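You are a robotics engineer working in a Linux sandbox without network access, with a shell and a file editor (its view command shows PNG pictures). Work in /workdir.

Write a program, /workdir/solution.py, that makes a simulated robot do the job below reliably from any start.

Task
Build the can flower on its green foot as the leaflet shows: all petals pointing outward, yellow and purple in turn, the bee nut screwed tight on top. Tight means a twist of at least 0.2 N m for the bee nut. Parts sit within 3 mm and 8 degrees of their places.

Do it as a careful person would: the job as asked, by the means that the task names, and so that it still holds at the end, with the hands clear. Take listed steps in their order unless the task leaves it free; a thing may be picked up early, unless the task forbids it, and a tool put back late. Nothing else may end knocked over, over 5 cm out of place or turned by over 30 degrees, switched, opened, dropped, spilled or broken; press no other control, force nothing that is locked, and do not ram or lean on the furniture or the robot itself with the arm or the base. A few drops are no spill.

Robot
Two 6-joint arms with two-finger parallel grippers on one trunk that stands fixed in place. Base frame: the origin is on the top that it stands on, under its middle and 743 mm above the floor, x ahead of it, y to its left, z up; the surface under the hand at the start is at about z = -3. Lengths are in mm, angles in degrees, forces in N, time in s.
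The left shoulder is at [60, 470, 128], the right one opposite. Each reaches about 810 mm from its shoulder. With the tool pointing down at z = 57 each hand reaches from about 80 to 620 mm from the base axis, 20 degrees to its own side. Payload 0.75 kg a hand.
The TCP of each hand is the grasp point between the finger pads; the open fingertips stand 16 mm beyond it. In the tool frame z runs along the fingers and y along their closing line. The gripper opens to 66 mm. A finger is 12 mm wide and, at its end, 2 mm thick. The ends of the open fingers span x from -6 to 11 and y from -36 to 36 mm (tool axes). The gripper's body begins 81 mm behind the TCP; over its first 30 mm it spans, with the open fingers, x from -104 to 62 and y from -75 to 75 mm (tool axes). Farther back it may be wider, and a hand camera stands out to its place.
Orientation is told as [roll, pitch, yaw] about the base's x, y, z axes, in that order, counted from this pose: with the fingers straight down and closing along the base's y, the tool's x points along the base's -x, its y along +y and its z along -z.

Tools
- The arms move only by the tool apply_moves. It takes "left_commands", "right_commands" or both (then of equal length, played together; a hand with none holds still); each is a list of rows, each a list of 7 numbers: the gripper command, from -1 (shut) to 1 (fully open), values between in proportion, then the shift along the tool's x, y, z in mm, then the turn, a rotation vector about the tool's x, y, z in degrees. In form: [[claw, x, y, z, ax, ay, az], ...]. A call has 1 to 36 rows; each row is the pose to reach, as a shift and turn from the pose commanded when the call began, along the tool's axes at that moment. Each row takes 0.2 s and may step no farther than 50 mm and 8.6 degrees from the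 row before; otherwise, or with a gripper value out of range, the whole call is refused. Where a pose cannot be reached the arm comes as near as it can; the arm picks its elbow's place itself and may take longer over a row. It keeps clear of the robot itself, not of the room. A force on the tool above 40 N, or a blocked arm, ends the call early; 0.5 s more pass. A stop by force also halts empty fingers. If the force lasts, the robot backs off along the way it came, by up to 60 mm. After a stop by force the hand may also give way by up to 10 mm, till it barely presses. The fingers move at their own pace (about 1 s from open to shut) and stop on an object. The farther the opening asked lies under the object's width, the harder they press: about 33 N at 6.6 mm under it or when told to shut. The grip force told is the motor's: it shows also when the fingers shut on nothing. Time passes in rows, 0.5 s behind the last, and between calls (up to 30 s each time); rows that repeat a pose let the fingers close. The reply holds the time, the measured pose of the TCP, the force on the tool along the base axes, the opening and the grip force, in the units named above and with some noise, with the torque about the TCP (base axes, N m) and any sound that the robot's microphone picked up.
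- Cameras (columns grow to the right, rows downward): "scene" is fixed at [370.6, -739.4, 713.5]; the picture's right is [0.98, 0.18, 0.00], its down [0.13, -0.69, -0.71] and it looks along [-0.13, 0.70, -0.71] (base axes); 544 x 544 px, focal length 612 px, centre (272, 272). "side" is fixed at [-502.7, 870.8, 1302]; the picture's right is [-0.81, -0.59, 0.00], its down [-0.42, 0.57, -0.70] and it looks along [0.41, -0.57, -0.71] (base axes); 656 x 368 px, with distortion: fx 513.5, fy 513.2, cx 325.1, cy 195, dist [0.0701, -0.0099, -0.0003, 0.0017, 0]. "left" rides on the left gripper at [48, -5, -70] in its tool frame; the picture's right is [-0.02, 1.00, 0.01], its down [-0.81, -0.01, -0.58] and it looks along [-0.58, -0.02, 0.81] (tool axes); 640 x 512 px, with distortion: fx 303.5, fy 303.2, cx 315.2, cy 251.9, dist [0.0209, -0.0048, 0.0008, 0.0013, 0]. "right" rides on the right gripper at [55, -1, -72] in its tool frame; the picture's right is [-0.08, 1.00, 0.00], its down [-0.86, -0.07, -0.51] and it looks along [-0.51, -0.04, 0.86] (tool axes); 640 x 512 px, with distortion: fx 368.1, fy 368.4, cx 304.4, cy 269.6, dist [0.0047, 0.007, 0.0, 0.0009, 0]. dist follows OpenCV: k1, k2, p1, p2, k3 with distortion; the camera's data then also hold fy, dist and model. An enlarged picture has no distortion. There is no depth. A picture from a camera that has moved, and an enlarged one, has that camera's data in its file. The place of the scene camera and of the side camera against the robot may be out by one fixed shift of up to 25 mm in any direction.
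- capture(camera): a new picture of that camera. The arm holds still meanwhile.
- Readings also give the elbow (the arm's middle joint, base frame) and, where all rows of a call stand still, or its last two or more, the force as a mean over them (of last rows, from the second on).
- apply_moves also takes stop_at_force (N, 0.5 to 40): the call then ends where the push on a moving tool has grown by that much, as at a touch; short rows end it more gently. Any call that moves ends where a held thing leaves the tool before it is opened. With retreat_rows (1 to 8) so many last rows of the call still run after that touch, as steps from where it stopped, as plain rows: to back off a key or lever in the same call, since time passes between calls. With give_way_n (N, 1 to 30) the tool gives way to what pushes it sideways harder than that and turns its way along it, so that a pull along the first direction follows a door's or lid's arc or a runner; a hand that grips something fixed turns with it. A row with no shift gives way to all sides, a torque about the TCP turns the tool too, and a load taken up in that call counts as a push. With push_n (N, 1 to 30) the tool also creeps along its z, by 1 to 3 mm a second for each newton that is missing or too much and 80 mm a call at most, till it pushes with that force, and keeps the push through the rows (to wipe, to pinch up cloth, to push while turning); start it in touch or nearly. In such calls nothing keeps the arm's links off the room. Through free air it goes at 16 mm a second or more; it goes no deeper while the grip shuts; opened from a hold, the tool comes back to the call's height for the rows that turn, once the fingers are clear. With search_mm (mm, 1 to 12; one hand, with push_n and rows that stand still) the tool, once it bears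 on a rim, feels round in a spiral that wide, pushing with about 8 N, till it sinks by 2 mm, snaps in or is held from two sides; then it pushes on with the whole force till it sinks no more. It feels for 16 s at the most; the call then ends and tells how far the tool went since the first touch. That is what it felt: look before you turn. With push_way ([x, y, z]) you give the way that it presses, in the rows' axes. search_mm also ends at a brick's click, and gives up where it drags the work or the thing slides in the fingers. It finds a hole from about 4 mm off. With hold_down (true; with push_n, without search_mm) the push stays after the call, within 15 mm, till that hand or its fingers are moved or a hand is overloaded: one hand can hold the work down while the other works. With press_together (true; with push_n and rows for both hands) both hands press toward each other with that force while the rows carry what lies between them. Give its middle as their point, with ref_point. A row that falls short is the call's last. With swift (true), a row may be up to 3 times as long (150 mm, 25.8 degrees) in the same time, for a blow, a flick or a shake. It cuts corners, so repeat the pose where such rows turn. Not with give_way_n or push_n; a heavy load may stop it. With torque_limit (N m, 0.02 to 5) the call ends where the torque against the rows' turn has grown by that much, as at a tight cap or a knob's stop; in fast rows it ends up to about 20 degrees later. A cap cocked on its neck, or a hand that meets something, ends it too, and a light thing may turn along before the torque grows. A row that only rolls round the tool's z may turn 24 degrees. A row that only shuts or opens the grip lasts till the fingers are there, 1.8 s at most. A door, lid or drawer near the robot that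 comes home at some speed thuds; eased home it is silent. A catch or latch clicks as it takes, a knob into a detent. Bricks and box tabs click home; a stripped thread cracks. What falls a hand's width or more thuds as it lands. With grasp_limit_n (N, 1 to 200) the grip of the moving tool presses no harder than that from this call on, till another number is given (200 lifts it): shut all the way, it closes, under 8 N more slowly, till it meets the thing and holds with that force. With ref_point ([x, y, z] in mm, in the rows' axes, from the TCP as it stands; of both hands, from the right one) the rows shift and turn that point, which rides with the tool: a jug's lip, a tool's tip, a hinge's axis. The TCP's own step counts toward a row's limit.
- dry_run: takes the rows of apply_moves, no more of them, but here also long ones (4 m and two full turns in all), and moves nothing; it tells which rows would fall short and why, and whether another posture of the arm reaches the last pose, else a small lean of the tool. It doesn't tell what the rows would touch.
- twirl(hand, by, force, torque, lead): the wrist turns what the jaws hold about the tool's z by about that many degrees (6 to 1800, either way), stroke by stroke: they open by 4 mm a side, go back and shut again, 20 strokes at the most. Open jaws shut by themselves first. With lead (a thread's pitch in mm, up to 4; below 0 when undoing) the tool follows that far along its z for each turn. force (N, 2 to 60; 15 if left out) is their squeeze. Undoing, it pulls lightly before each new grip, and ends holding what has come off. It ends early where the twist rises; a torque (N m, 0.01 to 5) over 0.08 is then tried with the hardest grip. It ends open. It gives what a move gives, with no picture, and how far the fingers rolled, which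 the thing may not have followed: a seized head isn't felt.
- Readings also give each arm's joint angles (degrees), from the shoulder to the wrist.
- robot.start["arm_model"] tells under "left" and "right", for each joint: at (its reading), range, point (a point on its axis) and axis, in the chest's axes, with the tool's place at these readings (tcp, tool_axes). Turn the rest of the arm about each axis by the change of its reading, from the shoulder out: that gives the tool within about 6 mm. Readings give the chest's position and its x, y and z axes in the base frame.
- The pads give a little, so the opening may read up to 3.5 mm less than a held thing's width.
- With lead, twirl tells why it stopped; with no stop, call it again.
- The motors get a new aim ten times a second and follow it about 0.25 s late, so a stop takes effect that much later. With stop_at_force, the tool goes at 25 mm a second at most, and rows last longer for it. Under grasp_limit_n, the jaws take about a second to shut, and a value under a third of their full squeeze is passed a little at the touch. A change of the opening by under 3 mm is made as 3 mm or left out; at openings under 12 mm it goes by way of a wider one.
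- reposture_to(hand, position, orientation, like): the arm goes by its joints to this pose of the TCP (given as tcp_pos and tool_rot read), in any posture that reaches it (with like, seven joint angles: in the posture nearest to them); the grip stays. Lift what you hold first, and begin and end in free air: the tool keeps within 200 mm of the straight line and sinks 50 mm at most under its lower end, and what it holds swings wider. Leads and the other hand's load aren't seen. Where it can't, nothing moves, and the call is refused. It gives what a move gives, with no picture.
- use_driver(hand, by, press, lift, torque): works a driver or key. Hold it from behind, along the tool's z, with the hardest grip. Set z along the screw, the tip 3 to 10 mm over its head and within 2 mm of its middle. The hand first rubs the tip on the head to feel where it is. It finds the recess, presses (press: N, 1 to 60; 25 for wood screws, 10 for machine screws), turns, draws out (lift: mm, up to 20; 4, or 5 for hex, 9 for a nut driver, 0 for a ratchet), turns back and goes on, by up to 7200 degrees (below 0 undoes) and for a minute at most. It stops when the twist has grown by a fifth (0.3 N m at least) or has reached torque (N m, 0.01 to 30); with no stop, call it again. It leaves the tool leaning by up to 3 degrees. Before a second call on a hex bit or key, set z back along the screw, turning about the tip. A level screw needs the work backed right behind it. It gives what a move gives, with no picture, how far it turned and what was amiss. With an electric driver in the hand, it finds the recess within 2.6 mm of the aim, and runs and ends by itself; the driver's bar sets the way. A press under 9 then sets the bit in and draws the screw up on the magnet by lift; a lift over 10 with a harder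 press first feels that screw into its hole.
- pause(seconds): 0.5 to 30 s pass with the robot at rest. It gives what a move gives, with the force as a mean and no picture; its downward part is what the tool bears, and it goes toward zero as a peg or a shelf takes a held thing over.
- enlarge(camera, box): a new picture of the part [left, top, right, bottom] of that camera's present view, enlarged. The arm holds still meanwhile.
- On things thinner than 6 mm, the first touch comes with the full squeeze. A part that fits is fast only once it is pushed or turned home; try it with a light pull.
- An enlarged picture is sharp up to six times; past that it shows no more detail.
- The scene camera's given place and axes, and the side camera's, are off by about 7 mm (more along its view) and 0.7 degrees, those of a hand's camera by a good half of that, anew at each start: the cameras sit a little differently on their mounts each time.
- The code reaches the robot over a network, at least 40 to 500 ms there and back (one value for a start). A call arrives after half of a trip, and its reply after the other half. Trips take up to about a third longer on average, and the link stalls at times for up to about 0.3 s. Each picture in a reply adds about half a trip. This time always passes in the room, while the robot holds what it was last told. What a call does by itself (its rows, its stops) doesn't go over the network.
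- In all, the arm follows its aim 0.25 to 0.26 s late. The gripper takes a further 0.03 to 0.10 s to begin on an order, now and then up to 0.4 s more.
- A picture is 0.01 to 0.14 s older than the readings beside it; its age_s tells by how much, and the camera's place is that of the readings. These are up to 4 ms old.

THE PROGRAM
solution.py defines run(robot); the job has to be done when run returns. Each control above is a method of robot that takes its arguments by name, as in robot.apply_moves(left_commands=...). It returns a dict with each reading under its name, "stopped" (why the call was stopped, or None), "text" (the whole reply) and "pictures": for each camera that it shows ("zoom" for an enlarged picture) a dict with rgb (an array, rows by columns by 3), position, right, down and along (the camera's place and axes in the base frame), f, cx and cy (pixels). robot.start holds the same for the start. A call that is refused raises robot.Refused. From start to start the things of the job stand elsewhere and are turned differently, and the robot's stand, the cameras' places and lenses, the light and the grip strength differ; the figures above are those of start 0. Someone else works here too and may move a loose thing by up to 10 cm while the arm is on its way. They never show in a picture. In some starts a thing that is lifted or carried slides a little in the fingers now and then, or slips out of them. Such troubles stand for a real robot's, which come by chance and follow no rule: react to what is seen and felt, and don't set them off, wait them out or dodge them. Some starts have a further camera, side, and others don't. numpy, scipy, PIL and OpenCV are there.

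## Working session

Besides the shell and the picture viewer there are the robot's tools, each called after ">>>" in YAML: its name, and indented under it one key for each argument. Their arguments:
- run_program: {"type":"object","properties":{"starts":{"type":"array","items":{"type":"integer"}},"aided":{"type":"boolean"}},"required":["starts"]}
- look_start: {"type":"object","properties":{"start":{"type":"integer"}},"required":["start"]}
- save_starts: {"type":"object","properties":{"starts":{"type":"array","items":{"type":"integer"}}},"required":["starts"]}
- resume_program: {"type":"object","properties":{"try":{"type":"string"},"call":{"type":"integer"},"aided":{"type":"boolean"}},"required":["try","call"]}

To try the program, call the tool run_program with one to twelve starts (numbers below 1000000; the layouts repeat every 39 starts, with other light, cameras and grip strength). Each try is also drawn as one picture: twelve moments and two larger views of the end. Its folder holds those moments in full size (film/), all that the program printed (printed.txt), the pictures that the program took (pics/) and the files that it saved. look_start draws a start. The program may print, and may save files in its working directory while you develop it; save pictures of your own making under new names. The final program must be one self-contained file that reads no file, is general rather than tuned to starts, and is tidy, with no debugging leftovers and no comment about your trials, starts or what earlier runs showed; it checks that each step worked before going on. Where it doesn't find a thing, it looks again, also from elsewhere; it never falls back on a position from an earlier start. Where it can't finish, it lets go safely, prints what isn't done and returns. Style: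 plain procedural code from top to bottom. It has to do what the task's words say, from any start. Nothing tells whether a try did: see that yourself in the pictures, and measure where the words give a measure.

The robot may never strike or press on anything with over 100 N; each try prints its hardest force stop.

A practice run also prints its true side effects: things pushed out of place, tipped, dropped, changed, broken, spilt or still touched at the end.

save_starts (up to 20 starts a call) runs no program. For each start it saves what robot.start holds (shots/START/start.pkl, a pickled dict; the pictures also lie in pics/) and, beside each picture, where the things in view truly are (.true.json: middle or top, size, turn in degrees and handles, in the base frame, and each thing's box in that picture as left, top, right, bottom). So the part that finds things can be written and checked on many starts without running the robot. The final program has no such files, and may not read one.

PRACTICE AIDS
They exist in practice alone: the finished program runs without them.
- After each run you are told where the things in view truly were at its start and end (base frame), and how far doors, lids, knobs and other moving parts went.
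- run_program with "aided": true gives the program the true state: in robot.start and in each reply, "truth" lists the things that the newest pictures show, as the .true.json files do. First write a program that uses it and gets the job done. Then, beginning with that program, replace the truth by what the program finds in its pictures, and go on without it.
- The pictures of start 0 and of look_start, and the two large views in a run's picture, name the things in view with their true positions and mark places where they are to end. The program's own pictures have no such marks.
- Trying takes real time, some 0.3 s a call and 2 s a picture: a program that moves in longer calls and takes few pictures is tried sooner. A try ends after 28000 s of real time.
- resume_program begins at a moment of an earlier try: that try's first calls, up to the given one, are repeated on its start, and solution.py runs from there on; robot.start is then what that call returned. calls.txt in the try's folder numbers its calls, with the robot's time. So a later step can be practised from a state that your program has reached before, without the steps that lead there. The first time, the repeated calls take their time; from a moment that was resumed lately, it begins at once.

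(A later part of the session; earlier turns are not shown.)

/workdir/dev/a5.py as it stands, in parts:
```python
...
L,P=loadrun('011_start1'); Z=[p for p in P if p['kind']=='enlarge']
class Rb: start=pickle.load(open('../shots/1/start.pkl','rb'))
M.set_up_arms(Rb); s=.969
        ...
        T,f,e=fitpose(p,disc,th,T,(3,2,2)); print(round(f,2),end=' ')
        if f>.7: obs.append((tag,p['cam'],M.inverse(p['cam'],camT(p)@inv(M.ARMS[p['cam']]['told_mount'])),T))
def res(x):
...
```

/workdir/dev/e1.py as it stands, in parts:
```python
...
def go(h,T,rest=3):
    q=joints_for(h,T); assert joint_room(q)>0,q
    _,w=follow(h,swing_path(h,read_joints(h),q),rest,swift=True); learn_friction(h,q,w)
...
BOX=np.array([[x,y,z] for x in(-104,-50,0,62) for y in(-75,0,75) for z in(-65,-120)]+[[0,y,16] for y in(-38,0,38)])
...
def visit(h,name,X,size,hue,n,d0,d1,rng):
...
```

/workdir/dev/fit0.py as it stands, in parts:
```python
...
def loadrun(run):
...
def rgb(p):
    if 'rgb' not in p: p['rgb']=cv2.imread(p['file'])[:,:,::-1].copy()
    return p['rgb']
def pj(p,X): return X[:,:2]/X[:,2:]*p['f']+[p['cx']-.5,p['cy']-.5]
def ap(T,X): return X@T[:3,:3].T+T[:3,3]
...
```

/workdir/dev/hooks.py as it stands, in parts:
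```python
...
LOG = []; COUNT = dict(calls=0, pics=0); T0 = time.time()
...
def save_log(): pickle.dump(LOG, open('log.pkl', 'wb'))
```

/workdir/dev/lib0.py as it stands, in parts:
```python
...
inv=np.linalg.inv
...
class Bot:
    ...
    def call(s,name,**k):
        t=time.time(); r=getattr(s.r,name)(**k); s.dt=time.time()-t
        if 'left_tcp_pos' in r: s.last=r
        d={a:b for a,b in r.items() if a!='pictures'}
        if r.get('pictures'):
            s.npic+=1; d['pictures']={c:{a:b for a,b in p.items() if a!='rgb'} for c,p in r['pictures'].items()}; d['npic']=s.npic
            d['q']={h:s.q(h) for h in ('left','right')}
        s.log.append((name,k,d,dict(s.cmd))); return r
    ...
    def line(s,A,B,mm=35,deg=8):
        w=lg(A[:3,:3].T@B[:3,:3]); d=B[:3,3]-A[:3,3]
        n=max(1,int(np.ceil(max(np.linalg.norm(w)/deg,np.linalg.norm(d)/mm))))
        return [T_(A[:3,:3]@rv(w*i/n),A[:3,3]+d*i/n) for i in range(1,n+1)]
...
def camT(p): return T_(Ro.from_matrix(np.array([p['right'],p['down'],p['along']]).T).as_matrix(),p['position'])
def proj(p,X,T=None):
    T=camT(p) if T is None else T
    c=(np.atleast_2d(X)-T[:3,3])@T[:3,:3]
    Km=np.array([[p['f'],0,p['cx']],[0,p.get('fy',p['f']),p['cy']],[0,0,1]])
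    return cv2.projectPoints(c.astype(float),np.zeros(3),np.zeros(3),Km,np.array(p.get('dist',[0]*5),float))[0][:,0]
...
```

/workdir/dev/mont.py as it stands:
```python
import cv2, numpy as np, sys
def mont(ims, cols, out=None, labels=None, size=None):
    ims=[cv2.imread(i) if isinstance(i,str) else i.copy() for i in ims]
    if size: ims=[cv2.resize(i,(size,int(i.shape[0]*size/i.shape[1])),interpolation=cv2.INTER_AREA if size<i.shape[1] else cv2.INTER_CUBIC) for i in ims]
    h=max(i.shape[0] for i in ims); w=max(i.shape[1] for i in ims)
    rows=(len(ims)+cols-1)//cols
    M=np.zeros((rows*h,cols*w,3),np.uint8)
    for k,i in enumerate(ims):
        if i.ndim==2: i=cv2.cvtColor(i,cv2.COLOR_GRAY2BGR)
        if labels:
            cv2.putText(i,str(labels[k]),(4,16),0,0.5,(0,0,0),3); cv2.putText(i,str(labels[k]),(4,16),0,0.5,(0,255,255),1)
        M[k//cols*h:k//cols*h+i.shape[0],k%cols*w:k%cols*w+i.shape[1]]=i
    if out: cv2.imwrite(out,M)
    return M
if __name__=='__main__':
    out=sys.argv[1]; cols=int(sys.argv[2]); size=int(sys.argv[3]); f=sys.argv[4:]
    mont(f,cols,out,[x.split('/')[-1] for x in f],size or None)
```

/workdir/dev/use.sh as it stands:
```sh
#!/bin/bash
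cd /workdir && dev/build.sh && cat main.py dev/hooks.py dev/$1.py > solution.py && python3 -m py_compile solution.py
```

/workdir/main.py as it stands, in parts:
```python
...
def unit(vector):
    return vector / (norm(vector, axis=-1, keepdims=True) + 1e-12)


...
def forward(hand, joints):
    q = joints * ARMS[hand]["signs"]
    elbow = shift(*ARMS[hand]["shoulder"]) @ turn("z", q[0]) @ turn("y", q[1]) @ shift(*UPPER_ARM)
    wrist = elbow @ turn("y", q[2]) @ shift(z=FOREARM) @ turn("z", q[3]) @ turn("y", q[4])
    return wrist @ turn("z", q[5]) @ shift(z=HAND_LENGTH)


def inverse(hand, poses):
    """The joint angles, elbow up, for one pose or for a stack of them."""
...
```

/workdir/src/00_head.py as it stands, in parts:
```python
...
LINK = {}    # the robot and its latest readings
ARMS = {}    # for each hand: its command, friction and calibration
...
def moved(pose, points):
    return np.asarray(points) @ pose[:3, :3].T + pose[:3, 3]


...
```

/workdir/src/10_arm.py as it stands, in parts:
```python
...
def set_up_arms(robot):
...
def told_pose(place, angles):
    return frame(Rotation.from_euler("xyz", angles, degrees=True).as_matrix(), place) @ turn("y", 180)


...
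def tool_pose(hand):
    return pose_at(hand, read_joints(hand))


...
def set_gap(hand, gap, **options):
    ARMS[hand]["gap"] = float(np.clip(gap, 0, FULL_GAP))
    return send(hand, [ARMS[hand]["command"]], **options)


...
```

```bash
cd /workdir/dev && export OMP_NUM_THREADS=1 && sed -i 's/if f>.7: obs/if f>.78: obs/' a5.py && python3 a5.py | sed -n 3,9p
cat > e2.py <<'E'
exec(open('/workdir/dev/e1.py').read().split('def run')[0])
def zoom(h,X,size,tag):
    p=LINK['robot'].start['pictures'][h]; C=tool_pose(h)@ARMS[h]['mount']; uv=lib0.proj(p,np.array(X,float),C)[0]
    r=np.clip(p['f']*size/2/((X-C[:3,3])@C[:3,2]),43,255); u=np.clip(uv[0],r*1.25,640-r*1.25); v=np.clip(uv[1],r,512-r)
    call('enlarge',camera=h,box=[int(u-r*1.25),int(v-r),int(u+r*1.25),int(v+r)]); LOG[-1][2]['pictures']['zoom']['tag']=tag
lib0.zoom_at=lambda B,h,X,size,hue: zoom(h,X,size,'')
_safe=safe
def safe(T):
    P=moved(T,BOX); return _safe(T) and np.hypot(P[:,0]-60,abs(P[:,1])-470).min()>125
def run(robot):
    set_up_arms(robot); rng=np.random.default_rng(1)
    for h,(o,m) in pickle.load(open('/workdir/dev/cal1.pkl','rb')).items(): ARMS[h].update(offsets=o,mount=m@ARMS[h]['told_mount'])
    try:
        h='left'
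        go(h,told_pose([330,480,230],[0,0,0])); go('right',told_pose([250,-250,200],[0,0,0]))
        visit(h,'spacer',[233,445,6],40,-1,4,130,170,rng)
        visit(h,'teal',[405,570,9],65,86,10,130,190,rng)
        go(h,told_pose([400,430,130],[0,0,0]));
        for T in (told_pose([400,430,100],[0,-20,-30]),told_pose([430,450,70],[0,-30,-60]),told_pose([430,420,110],[0,0,-40])): go(h,T); zoom(h,[499,371,5],40,'dome')
        go(h,told_pose([260,380,200],[0,0,0]))
        for p,r in (([260,300,190],[0,-40,-20]),([250,260,110],[0,-45,0]),([300,330,200],[0,-10,-50]),([310,240,200],[0,0,0])):
            go(h,told_pose(p,r)); zoom(h,[383,240,135],45,'tip'); zoom(h,[383,240,10],100,'foot'); zoom(h,[383,240,70],200,'foot')
        go(h,told_pose([300,240,330],[0,-35,0])); call('capture',camera=h)
        for X in ([560,130,50],[560,260,50]): zoom(h,X,130,'leaflet')
        go(h,told_pose([240,200,190],[0,0,0]))
        for p,r in (([250,150,80],[0,-10,0]),([220,150,55],[0,-40,0]),([240,190,55],[0,-38,-40]),([260,150,90],[0,5,-70])):
            go(h,told_pose(p,r)); zoom(h,[303,147,14],60,'bee')
        go(h,told_pose([260,100,250],[0,0,0]))
        h='right'
        for g in (66,40,14):
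            set_gap(h,g); call('pause',seconds=1); call('capture',camera=h)
            for s in (-1,1): zoom(h,moved(tool_pose(h),[0,s*g/2,4]),36,'finger%d'%g)
        set_gap(h,66)
        go(h,told_pose([260,-150,330],[0,-60,90])); set_gap('left',30)
        for yaw in (0,45,90,-90):
            go('left',told_pose([260,100,250],[0,0,yaw])); zoom(h,moved(tool_pose('left'),[0,0,-100]),280,'hand'); zoom(h,moved(tool_pose('left'),[0,0,-30]),110,'hand')
    finally: save_log()
E
./use.sh e2
```

```text
 [[-1.66 -0.15  0.44  2.94 -0.58  3.06]
 [-1.7  -0.42  0.15  4.21 -0.61 -7.36]
 [ 2.8   3.27 -3.82  0.57 -0.18 -0.  ]
 [ 1.11  0.26 -0.2   0.12  0.02 -0.01]
 [ 6.73  1.06 -0.25 -0.01 -0.01 -0.64]
 [-1.39 -3.98 -0.26  0.    0.    0.21]
 [-0.39  0.    0.    0.    0.    0.  ]] [0.25 0.41 0.31 0.4  0.41 0.35]
```

>>> run_program:
  starts: [1]
  aided: true

```text
start 1: the program ran to its end; ended at 97 s after 100 calls; force stops 0; side effects: none; picture: runs/012_start1/film.png
truly, at the start (base frame, mm): flower foot middle [383.0, 240.0, 73.0], turned -94.0 degrees; long stem bead middle [190.0, -42.0, 10.0], turned 39.0 degrees; pair of leaves middle [338.0, 381.0, 5.0], turned -178.0 degrees; long stem bead middle [401.0, 143.0, 10.0], turned -24.0 degrees; large slotted disc middle [282.0, 61.0, 10.0], turned 6.0 degrees; spacer bead middle [233.0, 445.0, 6.0], turned 99.0 degrees; small slotted disc middle [139.0, 231.0, 10.0], turned 94.0 degrees; domed bead middle [499.0, 371.0, 5.0], turned -84.0 degrees; large petal middle [223.0, -149.0, 1.0], turned -68.0 degrees; large petal middle [259.0, 235.0, 1.0], turned 53.0 degrees; large petal middle [86.0, 66.0, 1.0], turned -32.0 degrees; large petal middle [489.0, -116.0, 1.0], turned 12.0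 degrees; large petal middle [384.0, 33.0, 1.0], turned 45.0 degrees; large petal middle [362.0, -95.0, 1.0], turned -5.0 degrees; small petal middle [270.0, 517.0, 9.0], turned 102.0 degrees; small petal middle [405.0, 570.0, 9.0], turned 48.0 degrees
truly, at the end (base frame, mm): flower foot middle [383.0, 240.0, 73.0], turned -94.0 degrees; long stem bead middle [190.0, -42.0, 10.0], turned 39.0 degrees; pair of leaves middle [338.0, 381.0, 5.0], turned -178.0 degrees; long stem bead middle [401.0, 143.0, 10.0], turned -24.0 degrees; large slotted disc middle [282.0, 61.0, 10.0], turned 6.0 degrees; spacer bead middle [233.0, 445.0, 6.0], turned 99.0 degrees; small slotted disc middle [139.0, 231.0, 10.0], turned 94.0 degrees; domed bead middle [499.0, 371.0, 5.0], turned -84.0 degrees; large petal middle [223.0, -149.0, 1.0], turned -68.0 degrees; large petal middle [259.0, 235.0, 1.0], turned 53.0 degrees; large petal middle [86.0, 66.0, 1.0], turned -32.0 degrees; large petal middle [489.0, -116.0, 1.0], turned 12.0 degrees; large petal middle [384.0, 33.0, 1.0], turned 45.0 degrees; large petal middle [362.0, -95.0, 1.0], turned -5.0 degrees; small petal middle [270.0, 517.0, 9.0], turned 102.0 degrees; small petal middle [405.0, 570.0, 9.0], turned 48.0 degrees
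```

```bash
cd /workdir
cd dev && python3 - <<'E'
from fit0 import *
from mont import mont
L,P=loadrun('012_start1'); Z=[p for p in P if p['kind']=='enlarge']
idx=[i for i,p in enumerate(Z)]
mont([Z[i]['file'] for i in idx],8,'../view/a.png',['%d %s'%(i,Z[i]['tag']) for i in idx],size=220)
E
```

```text
(no output)
```

View /workdir/view/a.png

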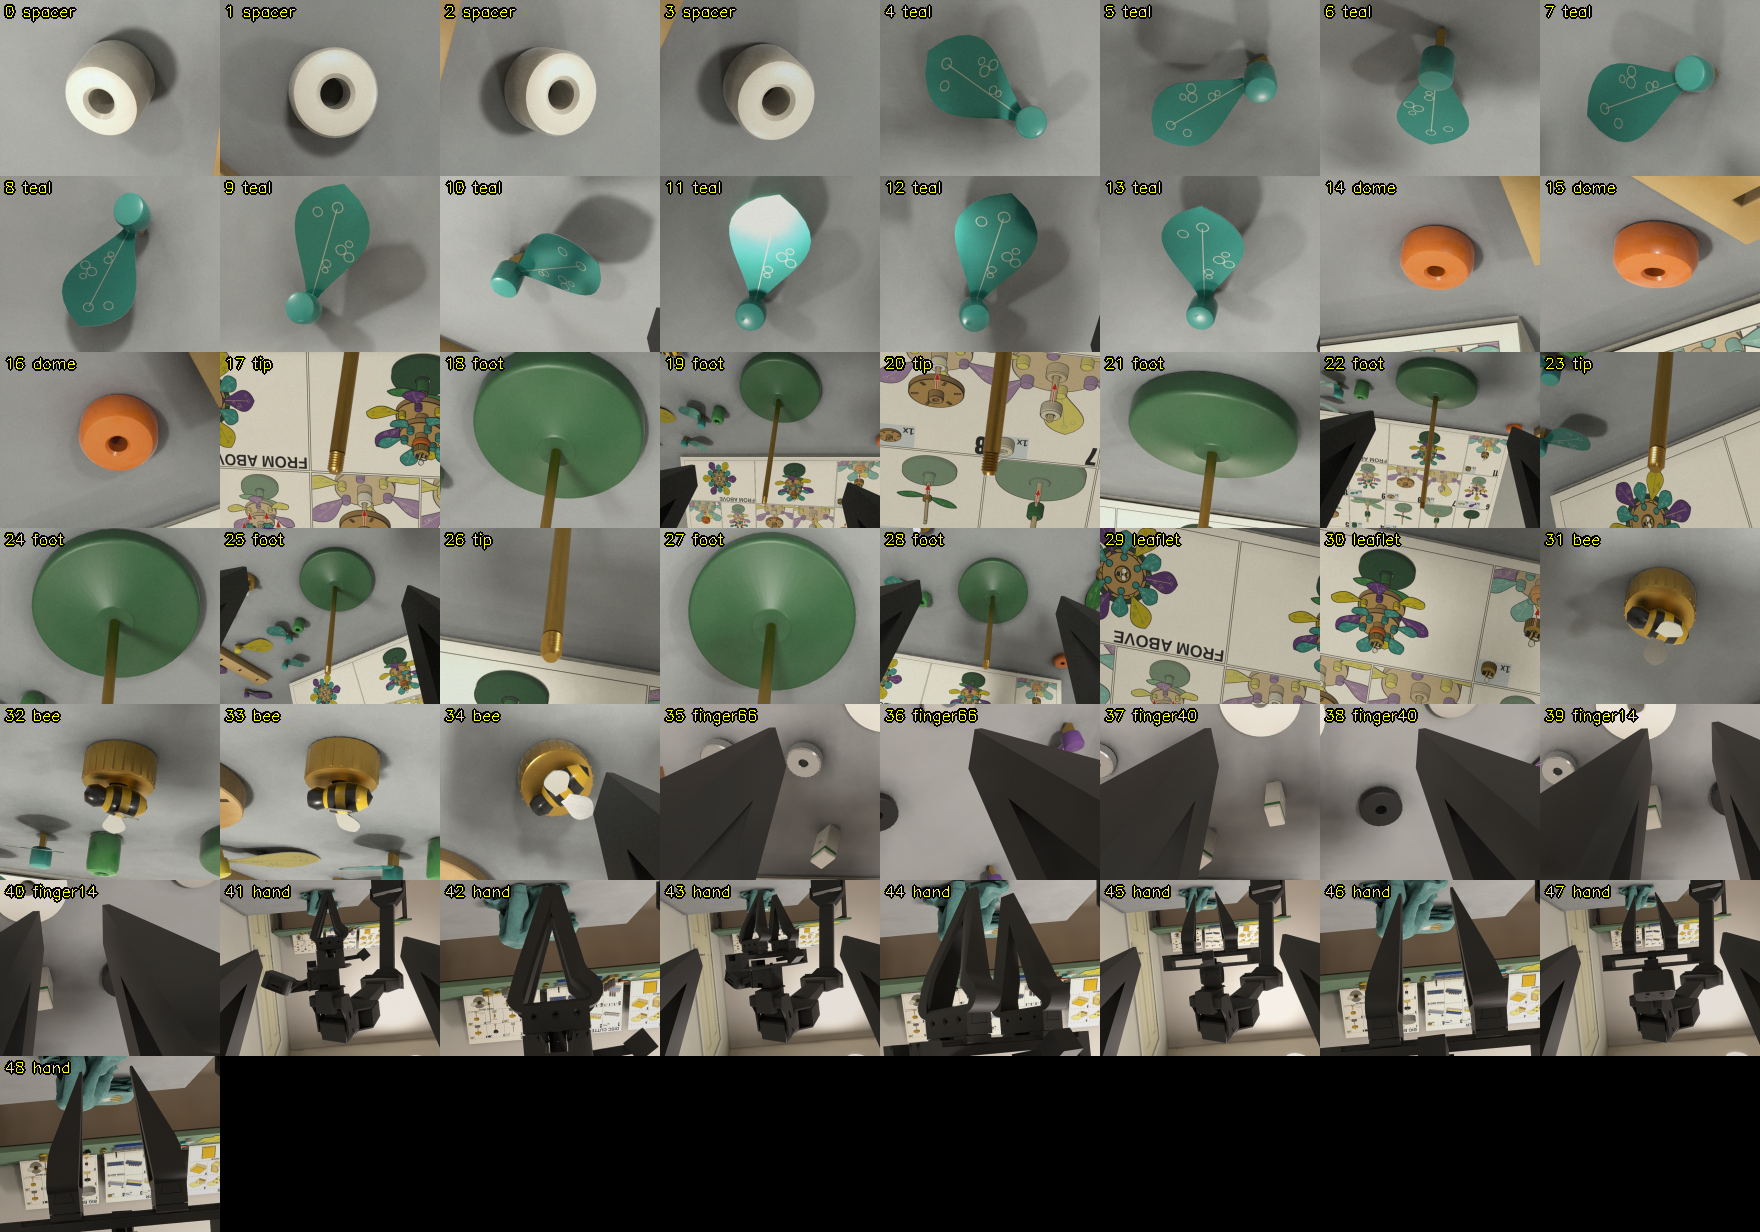

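```bash
cd /workdir/dev && cat > rect.py <<'E'
from fit0 import *
from mont import mont
import sys; sys.path.insert(0,'..')
import main as M
class Rb: start=pickle.load(open('../shots/1/start.pkl','rb'))
M.set_up_arms(Rb); S=.967
CAL=pickle.load(open('cal1.pkl','rb'))
def cam(p):
    h=p['cam']; q=M.inverse(h,camT(p)@inv(M.ARMS[h]['told_mount'])); return M.forward(h,q+CAL[h][0])@CAL[h][1]@M.ARMS[h]['told_mount']
def tool(p,h): return M.forward(h,p['q'][h]+CAL[h][0])
Z11=[p for p in loadrun('011_start1')[1] if p['kind']=='enlarge']; Z12=[p for p in loadrun('012_start1')[1] if p['kind']=='enlarge']
def rect(p,O,ex,ey,xr,yr,grid,W=520,gam=1,C=None):
    k=W/max(xr[1]-xr[0],yr[1]-yr[0]); x,y=np.meshgrid(np.arange(xr[0],xr[1],1/k),np.arange(yr[1],yr[0],-1/k))
    X=np.array(O)+x.reshape(-1,1)*ex+y.reshape(-1,1)*ey; uv=pj(p,ap(inv(cam(p) if C is None else C),X)).reshape(*x.shape,2).astype(np.float32)
    im=(255*(cv2.remap(rgb(p)[:,:,::-1].copy(),uv,None,cv2.INTER_CUBIC)/255)**gam).astype(np.uint8); o=im.copy()
    for g in np.arange(np.ceil(xr[0]/grid)*grid,xr[1],grid): cv2.line(o,(int((g-xr[0])*k),0),(int((g-xr[0])*k),W),(255,128,0)); cv2.putText(im,'%g'%g,(int((g-xr[0])*k)+1,10),0,.35,(0,0,255))
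    for g in np.arange(np.ceil(yr[0]/grid)*grid,yr[1],grid): cv2.line(o,(0,int((yr[1]-g)*k)),(W,int((yr[1]-g)*k)),(255,128,0)); cv2.putText(im,'%g'%g,(0,int((yr[1]-g)*k)-1),0,.35,(0,0,255))
    return cv2.addWeighted(im,.75,o,.25,0)
def side(p,O,xr,yr,grid,**k):
    d=M.unit(np.cross(np.array(O)-cam(p)[:3,3],[0,0,1.])); return rect(p,O,d*S,np.array([0,0,S]),xr,yr,grid,**k)
E
python3 - <<'E'
from rect import *
ims=[]
for i,ax,off,xr,yr,g in ((41,0,0,(-130,100),(-210,20),20),(45,1,0,(-115,115),(-210,20),20),(42,0,-15,(-45,70),(-95,20),10),(46,1,0,(-57,57),(-95,20),10)):
    p=Z12[i]; T=tool(p,'left'); ims.append(rect(p,T[:3,3]+T[:3,1]*off,T[:3,ax],T[:3,2],xr,yr,g,gam=.55))
ims.append(side(Z12[20],[382,236,-1],(-15,15),(128,158),2,gam=.7))
ims.append(side(Z12[21],[382,236,-1],(-55,55),(-40,70),10,gam=.7))
mont(ims,3,'../view/a.png')
E
```

```text
(no output)
```

View /workdir/view/a.png

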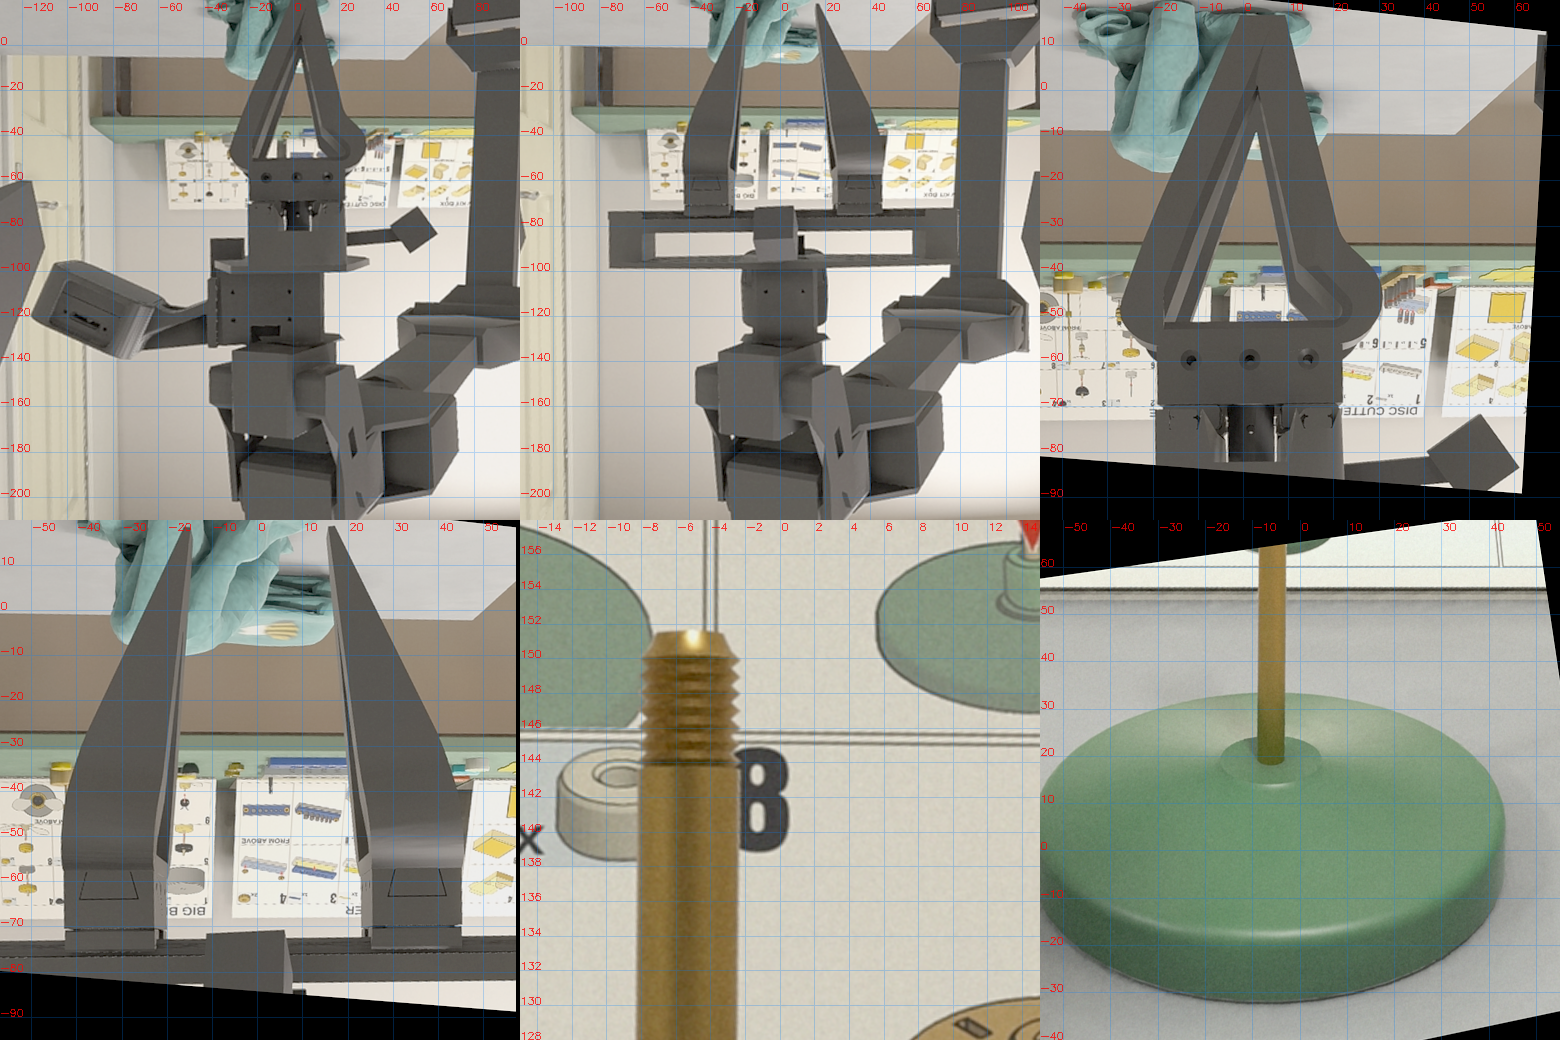

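```bash
cd /workdir && ls && ls src dev runs view | head -150
```

```text
__pycache__
dev
main.py
pics
runs
shots
solution.py
src
start0
view
dev:
__pycache__
a1.py
a2.py
a3.py
a4.py
a5.py
build.sh
cal1.pkl
disc7.pkl
e1.py
e2.py
fit0.py
hooks.py
lib0.py
mont.py
obs11.pkl
rect.py
scales.npy
truth.py
use.sh

runs:
002_start1
005_start1
006_start1
007_start1
008_start1
008_start38
009_start1
010_start1
011_start1
012_start1

src:
00_head.py
10_arm.py

view:
a.png
scenes0.png
scenes1.png
scenes2.png
scenes3.png
scenes4.png
```

```bash
cd /workdir && cat src/00_head.py src/10_arm.py dev/hooks.py dev/build.sh dev/use.sh
```

```text
"""Builds the can flower with two arms and their hand cameras.

Lengths are in mm and angles in degrees. Poses are 4 x 4 matrices, in the base frame unless told otherwise.
"""
import itertools

import cv2
import numpy as np
from numpy.linalg import inv, norm
from scipy.optimize import least_squares
from scipy.spatial import ConvexHull, cKDTree
from scipy.spatial.transform import Rotation

HANDS = ("left", "right")
UP = np.array([0.0, 0.0, 1.0])

LINK = {}    # the robot and its latest readings
ARMS = {}    # for each hand: its command, friction and calibration
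WORLD = {}   # what has been seen on the table
SHAPES = {}  # the models of the parts, at their present size


class Setback(Exception):
    """A step did not work; it may be tried again."""


# ---------------------------------------------------------------- geometry

def rot(vector):
    return Rotation.from_rotvec(np.radians(vector)).as_matrix()


def rot_vector(matrix):
    return np.degrees(Rotation.from_matrix(matrix).as_rotvec())


def frame(matrix=None, place=(0, 0, 0)):
    pose = np.eye(4)
    if matrix is not None:
        pose[:3, :3] = matrix
    pose[:3, 3] = place
    return pose


def shift(x=0.0, y=0.0, z=0.0):
    return frame(None, (x, y, z))


def turn(axis, angle):
    """A turn about "x", "y" or "z"."""
    i, j = {"x": (1, 2), "y": (2, 0), "z": (0, 1)}[axis]
    pose = np.eye(4)
    pose[i, i] = pose[j, j] = np.cos(np.radians(angle))
    pose[j, i] = np.sin(np.radians(angle))
    pose[i, j] = -pose[j, i]
    return pose


def nudge(six):
    return frame(rot(six[3:6]), six[:3])


def six_of(pose):
    return np.r_[pose[:3, 3], rot_vector(pose[:3, :3])]


def moved(pose, points):
    return np.asarray(points) @ pose[:3, :3].T + pose[:3, 3]


def unit(vector):
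    return vector / (norm(vector, axis=-1, keepdims=True) + 1e-12)


def wrap(angle, period=360.0):
    return (angle + period / 2) % period - period / 2


def bearing(vector):
    return np.degrees(np.arctan2(vector[1], vector[0]))


def angle_between(a, b):
    return np.degrees(np.arctan2(norm(np.cross(a, b)), np.dot(a, b)))


def aligned(pose, axis):
    """The pose turned the shortest way about its origin till its z runs along the axis."""
    swing = unit(np.cross(pose[:3, 2], axis)) * angle_between(pose[:3, 2], axis)
    return frame(rot(swing) @ pose[:3, :3], pose[:3, 3])


def straight(start, end, step=12.0, swing=6.0):
    """Poses along the straight way from start (left out) to end."""
    way, twist = end[:3, 3] - start[:3, 3], rot_vector(start[:3, :3].T @ end[:3, :3])
    count = max(1, int(np.ceil(max(norm(way) / step, norm(twist) / swing))))
    return [frame(start[:3, :3] @ rot(twist * t), start[:3, 3] + way * t) for t in np.arange(1, count + 1) / count]


# ---------------------------------------------------------------- the arms

JOINTS = [0, 1, 3, 4, 5, 6]
UPPER_ARM, FOREARM, HAND_LENGTH = np.array([59.55, 0.0, 300.0]), 300.0, 199.75
LOWEST = np.array([-165.0, -95.0, 26.0, -165.0, 14.0, -170.0])
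HIGHEST = np.array([165.0, 66.0, 170.0, 165.0, 121.0, 170.0])
DEAD_BAND = np.array([0.13, 0.75, 0.35, 0.10, 0.10, 0.15])
FULL_GAP = 66.0


def set_up_arms(robot):
    LINK.update(robot=robot, last=robot.start)
    for hand in HANDS:
        model = robot.start["arm_model"][hand]
        side = np.sign(model["axis"][0][2])
        roll, pitch, yaw = 5 * np.round(np.array(robot.start[hand + "_tool_rot"]) / 5)
        ARMS[hand] = dict(
            shoulder=np.add(model["point"][1], np.round(robot.start["chest position"])),
            signs=np.array([side, 1, 1, side, 1, side]), offsets=np.zeros(6), gap=FULL_GAP, load=None,
            command=told_pose(robot.start[hand + "_tcp_pos"], [roll, pitch, yaw]),
            bias=np.zeros(6), band=DEAD_BAND.copy())
        mount = inv(read_pose(hand)) @ camera_frame(robot.start["pictures"][hand])
        ARMS[hand].update(told_mount=mount, mount=mount)


def told_pose(place, angles):
    return frame(Rotation.from_euler("xyz", angles, degrees=True).as_matrix(), place) @ turn("y", 180)


def read_pose(hand):
    return told_pose(LINK["last"][hand + "_tcp_pos"], LINK["last"][hand + "_tool_rot"])


def camera_frame(picture):
    axes = np.array([picture["right"], picture["down"], picture["along"]]).T
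    return frame(Rotation.from_matrix(axes).as_matrix(), picture["position"])


def other(hand):
    return HANDS[1 - HANDS.index(hand)]


def forward(hand, joints):
    q = joints * ARMS[hand]["signs"]
    elbow = shift(*ARMS[hand]["shoulder"]) @ turn("z", q[0]) @ turn("y", q[1]) @ shift(*UPPER_ARM)
    wrist = elbow @ turn("y", q[2]) @ shift(z=FOREARM) @ turn("z", q[3]) @ turn("y", q[4])
    return wrist @ turn("z", q[5]) @ shift(z=HAND_LENGTH)


def inverse(hand, poses):
    """The joint angles, elbow up, for one pose or for a stack of them."""
    poses = np.asarray(poses)
    x, y, z = np.moveaxis(poses[..., :3, 3] - HAND_LENGTH * poses[..., :3, 2] - ARMS[hand]["shoulder"], -1, 0)
    upper, crook = norm(UPPER_ARM), np.arctan2(UPPER_ARM[0], UPPER_ARM[2])
    bend = np.arccos(np.clip((x * x + y * y + z * z - upper ** 2 - FOREARM ** 2) / (2 * upper * FOREARM), -1, 1))
    waist = np.arctan2(y, x)
    lean = np.arctan2(np.hypot(x, y), z) - np.arctan2(FOREARM * np.sin(bend), upper + FOREARM * np.cos(bend))
    forearm = Rotation.from_euler("ZY", np.stack([waist, lean + bend], -1)).as_matrix()
    rest = np.swapaxes(forearm, -1, -2) @ poses[..., :3, :3]
    joints = [waist, lean - crook, bend + crook, np.arctan2(rest[..., 1, 2], rest[..., 0, 2]),
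              np.arccos(np.clip(rest[..., 2, 2], -1, 1)), np.arctan2(rest[..., 2, 1], -rest[..., 2, 0])]
    return np.degrees(np.stack(joints, -1)) * ARMS[hand]["signs"]


def joints_for(hand, poses):
    """The joint readings at which the tool truly has these poses."""
    return wrap(inverse(hand, poses) - ARMS[hand]["offsets"])


def pose_at(hand, joints):
    return forward(hand, joints + ARMS[hand]["offsets"])


def joint_room(joints):
    return np.minimum(joints - LOWEST, HIGHEST - joints).min(-1)


def jacobian(hand, joints):
    back = inv(forward(hand, joints))
    return np.stack([six_of(back @ forward(hand, joints + step)) * 100 for step in np.eye(6) / 100], 1)


def read_joints(hand):
    """The joint readings, made finer by the reading of the tool's pose."""
    joints = np.array(LINK["last"][hand + "_joint angles"])[JOINTS]
    slope = jacobian(hand, joints)
    rest = six_of(inv(forward(hand, joints)) @ read_pose(hand))
    return joints + np.linalg.solve(slope.T @ slope + np.eye(6), slope.T @ rest)


def tool_pose(hand):
    return pose_at(hand, read_joints(hand))


def finger_gap(hand):
    return LINK["last"][hand + "_finger_gap"]


def call(name, **arguments):
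    try:
        reply = getattr(LINK["robot"], name)(**arguments)
    except LINK["robot"].Refused as refusal:
        raise Setback(f"{name} was refused: {refusal}") from None
    if "left_tcp_pos" in reply:
        LINK["last"] = reply
    return reply


def rows_for(hand, poses):
    back, claw = inv(ARMS[hand]["command"]), 2 * ARMS[hand]["gap"] / FULL_GAP - 1
    return {hand + "_commands": [[float(claw)] + six_of(back @ pose).tolist() for pose in poses]}


def send(hand, poses, **options):
    """Plays commanded poses as rows, and keeps track of where the command stands."""
    arm = ARMS[hand]
    for first in range(0, len(poses), 36):
        batch = poses[first:first + 36]
        reply = call("apply_moves", **rows_for(hand, batch), **options)
        arm["command"] = batch[-1]
        if reply["stopped"] or "out of reach" in reply["text"]:
            arm["command"] = read_pose(hand)
            raise Setback(reply["stopped"] or "the arm fell short")
    return reply


def follow(hand, path, rest=0, **options):
    """Leads the joints along a path, commanding each beyond its aim by what friction holds back."""
    arm = ARMS[hand]
    start = at = read_joints(hand)
    way, poses = np.zeros(6), []
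    reach, swing = (140.0, 24.0) if options.get("swift") else (48.0, 8.3)
    for joints in path:
        way = np.clip(0.5 * way + (joints - at) / 0.08, -1, 1)
        order, at = joints - arm["bias"] + arm["band"] * way, joints
        poses += straight(poses[-1] if poses else arm["command"], forward(hand, order), reach, swing)
    send(hand, poses + poses[-1:] * rest, **options)
    return start, way


def learn_friction(hand, aim, way):
    arm = ARMS[hand]
    miss = np.clip(read_joints(hand) - aim, -0.6, 0.6)
    arm["bias"] = np.clip(arm["bias"] + 0.55 * miss, -3.0, 3.0)
    arm["band"] = np.clip(arm["band"] - 0.06 * miss * way, 0.5 * DEAD_BAND, 1.8 * DEAD_BAND)


def glide(hand, goal, step=12.0, rest=1, free=True):
    """Moves the tool in a straight line. It is free if it is to touch nothing at the end."""
    path = joints_for(hand, straight(tool_pose(hand), goal, step))
    if joint_room(path).min() < -3 or np.abs(np.diff([read_joints(hand), *path], axis=0)).max() > 45:
        raise Setback("the way is out of reach")
    _, way = follow(hand, path, rest)
    if free:
        learn_friction(hand, path[-1], way)


def miss_of(hand, goal, point):
    """How far a point that rides with the tool lies from where the goal puts it."""
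    return moved(tool_pose(hand), point) - moved(goal, point)


def settle(hand, goal, point=(0, 0, 12), across=0.6, along=1.2, tries=8):
    """Corrects the tool's pose till the point is where the goal puts it."""
    for _ in range(tries):
        miss = miss_of(hand, goal, point)
        if norm(miss[:2]) < across and abs(miss[2]) < along:
            return True
        glide(hand, goal, rest=0)
    return False


def set_gap(hand, gap, **options):
    ARMS[hand]["gap"] = float(np.clip(gap, 0, FULL_GAP))
    return send(hand, [ARMS[hand]["command"]], **options)


def swing_path(hand, start, end):
    """A straight way in joint space, in steps of one row."""
    poses = [forward(hand, start + (end - start) * t) for t in np.linspace(0, 1, 7)]
    steps = np.array([six_of(inv(a) @ b) for a, b in zip(poses, poses[1:])])
    count = int(6 * max(norm(steps[:, :3], axis=1).max() / 45, norm(steps[:, 3:], axis=1).max() / 16)) + 1
    return [start + (end - start) * t for t in np.arange(1, count + 1) / count]



# ======== development hooks
import pickle, time, os
np.set_printoptions(precision=2, suppress=True, linewidth=200)
LOG = []; COUNT = dict(calls=0, pics=0); T0 = time.time()
_call = call
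def call(name, **k):
    if not LOG: LOG.append(('start', None, {a: b for a, b in LINK['robot'].start.items() if a != 'pictures'}, {}))
    r = _call(name, **k); COUNT['calls'] += 1
    d = {a: b for a, b in r.items() if a != 'pictures'}
    if r.get('pictures'):
        COUNT['pics'] += 1; d['npic'] = COUNT['pics']; d['q'] = {h: read_joints(h) for h in HANDS}
        d['pictures'] = {c: {a: b for a, b in p.items() if a != 'rgb'} for c, p in r['pictures'].items()}
    if 'truth' in r: LINK['truth'] = r['truth']
    LOG.append((name, k, d, {h: ARMS[h]['command'] for h in HANDS}))
    return r
def save_log(): pickle.dump(LOG, open('log.pkl', 'wb'))
#!/bin/bash
cd /workdir && cat src/*.py > main.py && python3 -m py_compile main.py
#!/bin/bash
cd /workdir && dev/build.sh && cat main.py dev/hooks.py dev/$1.py > solution.py && python3 -m py_compile solution.py
```

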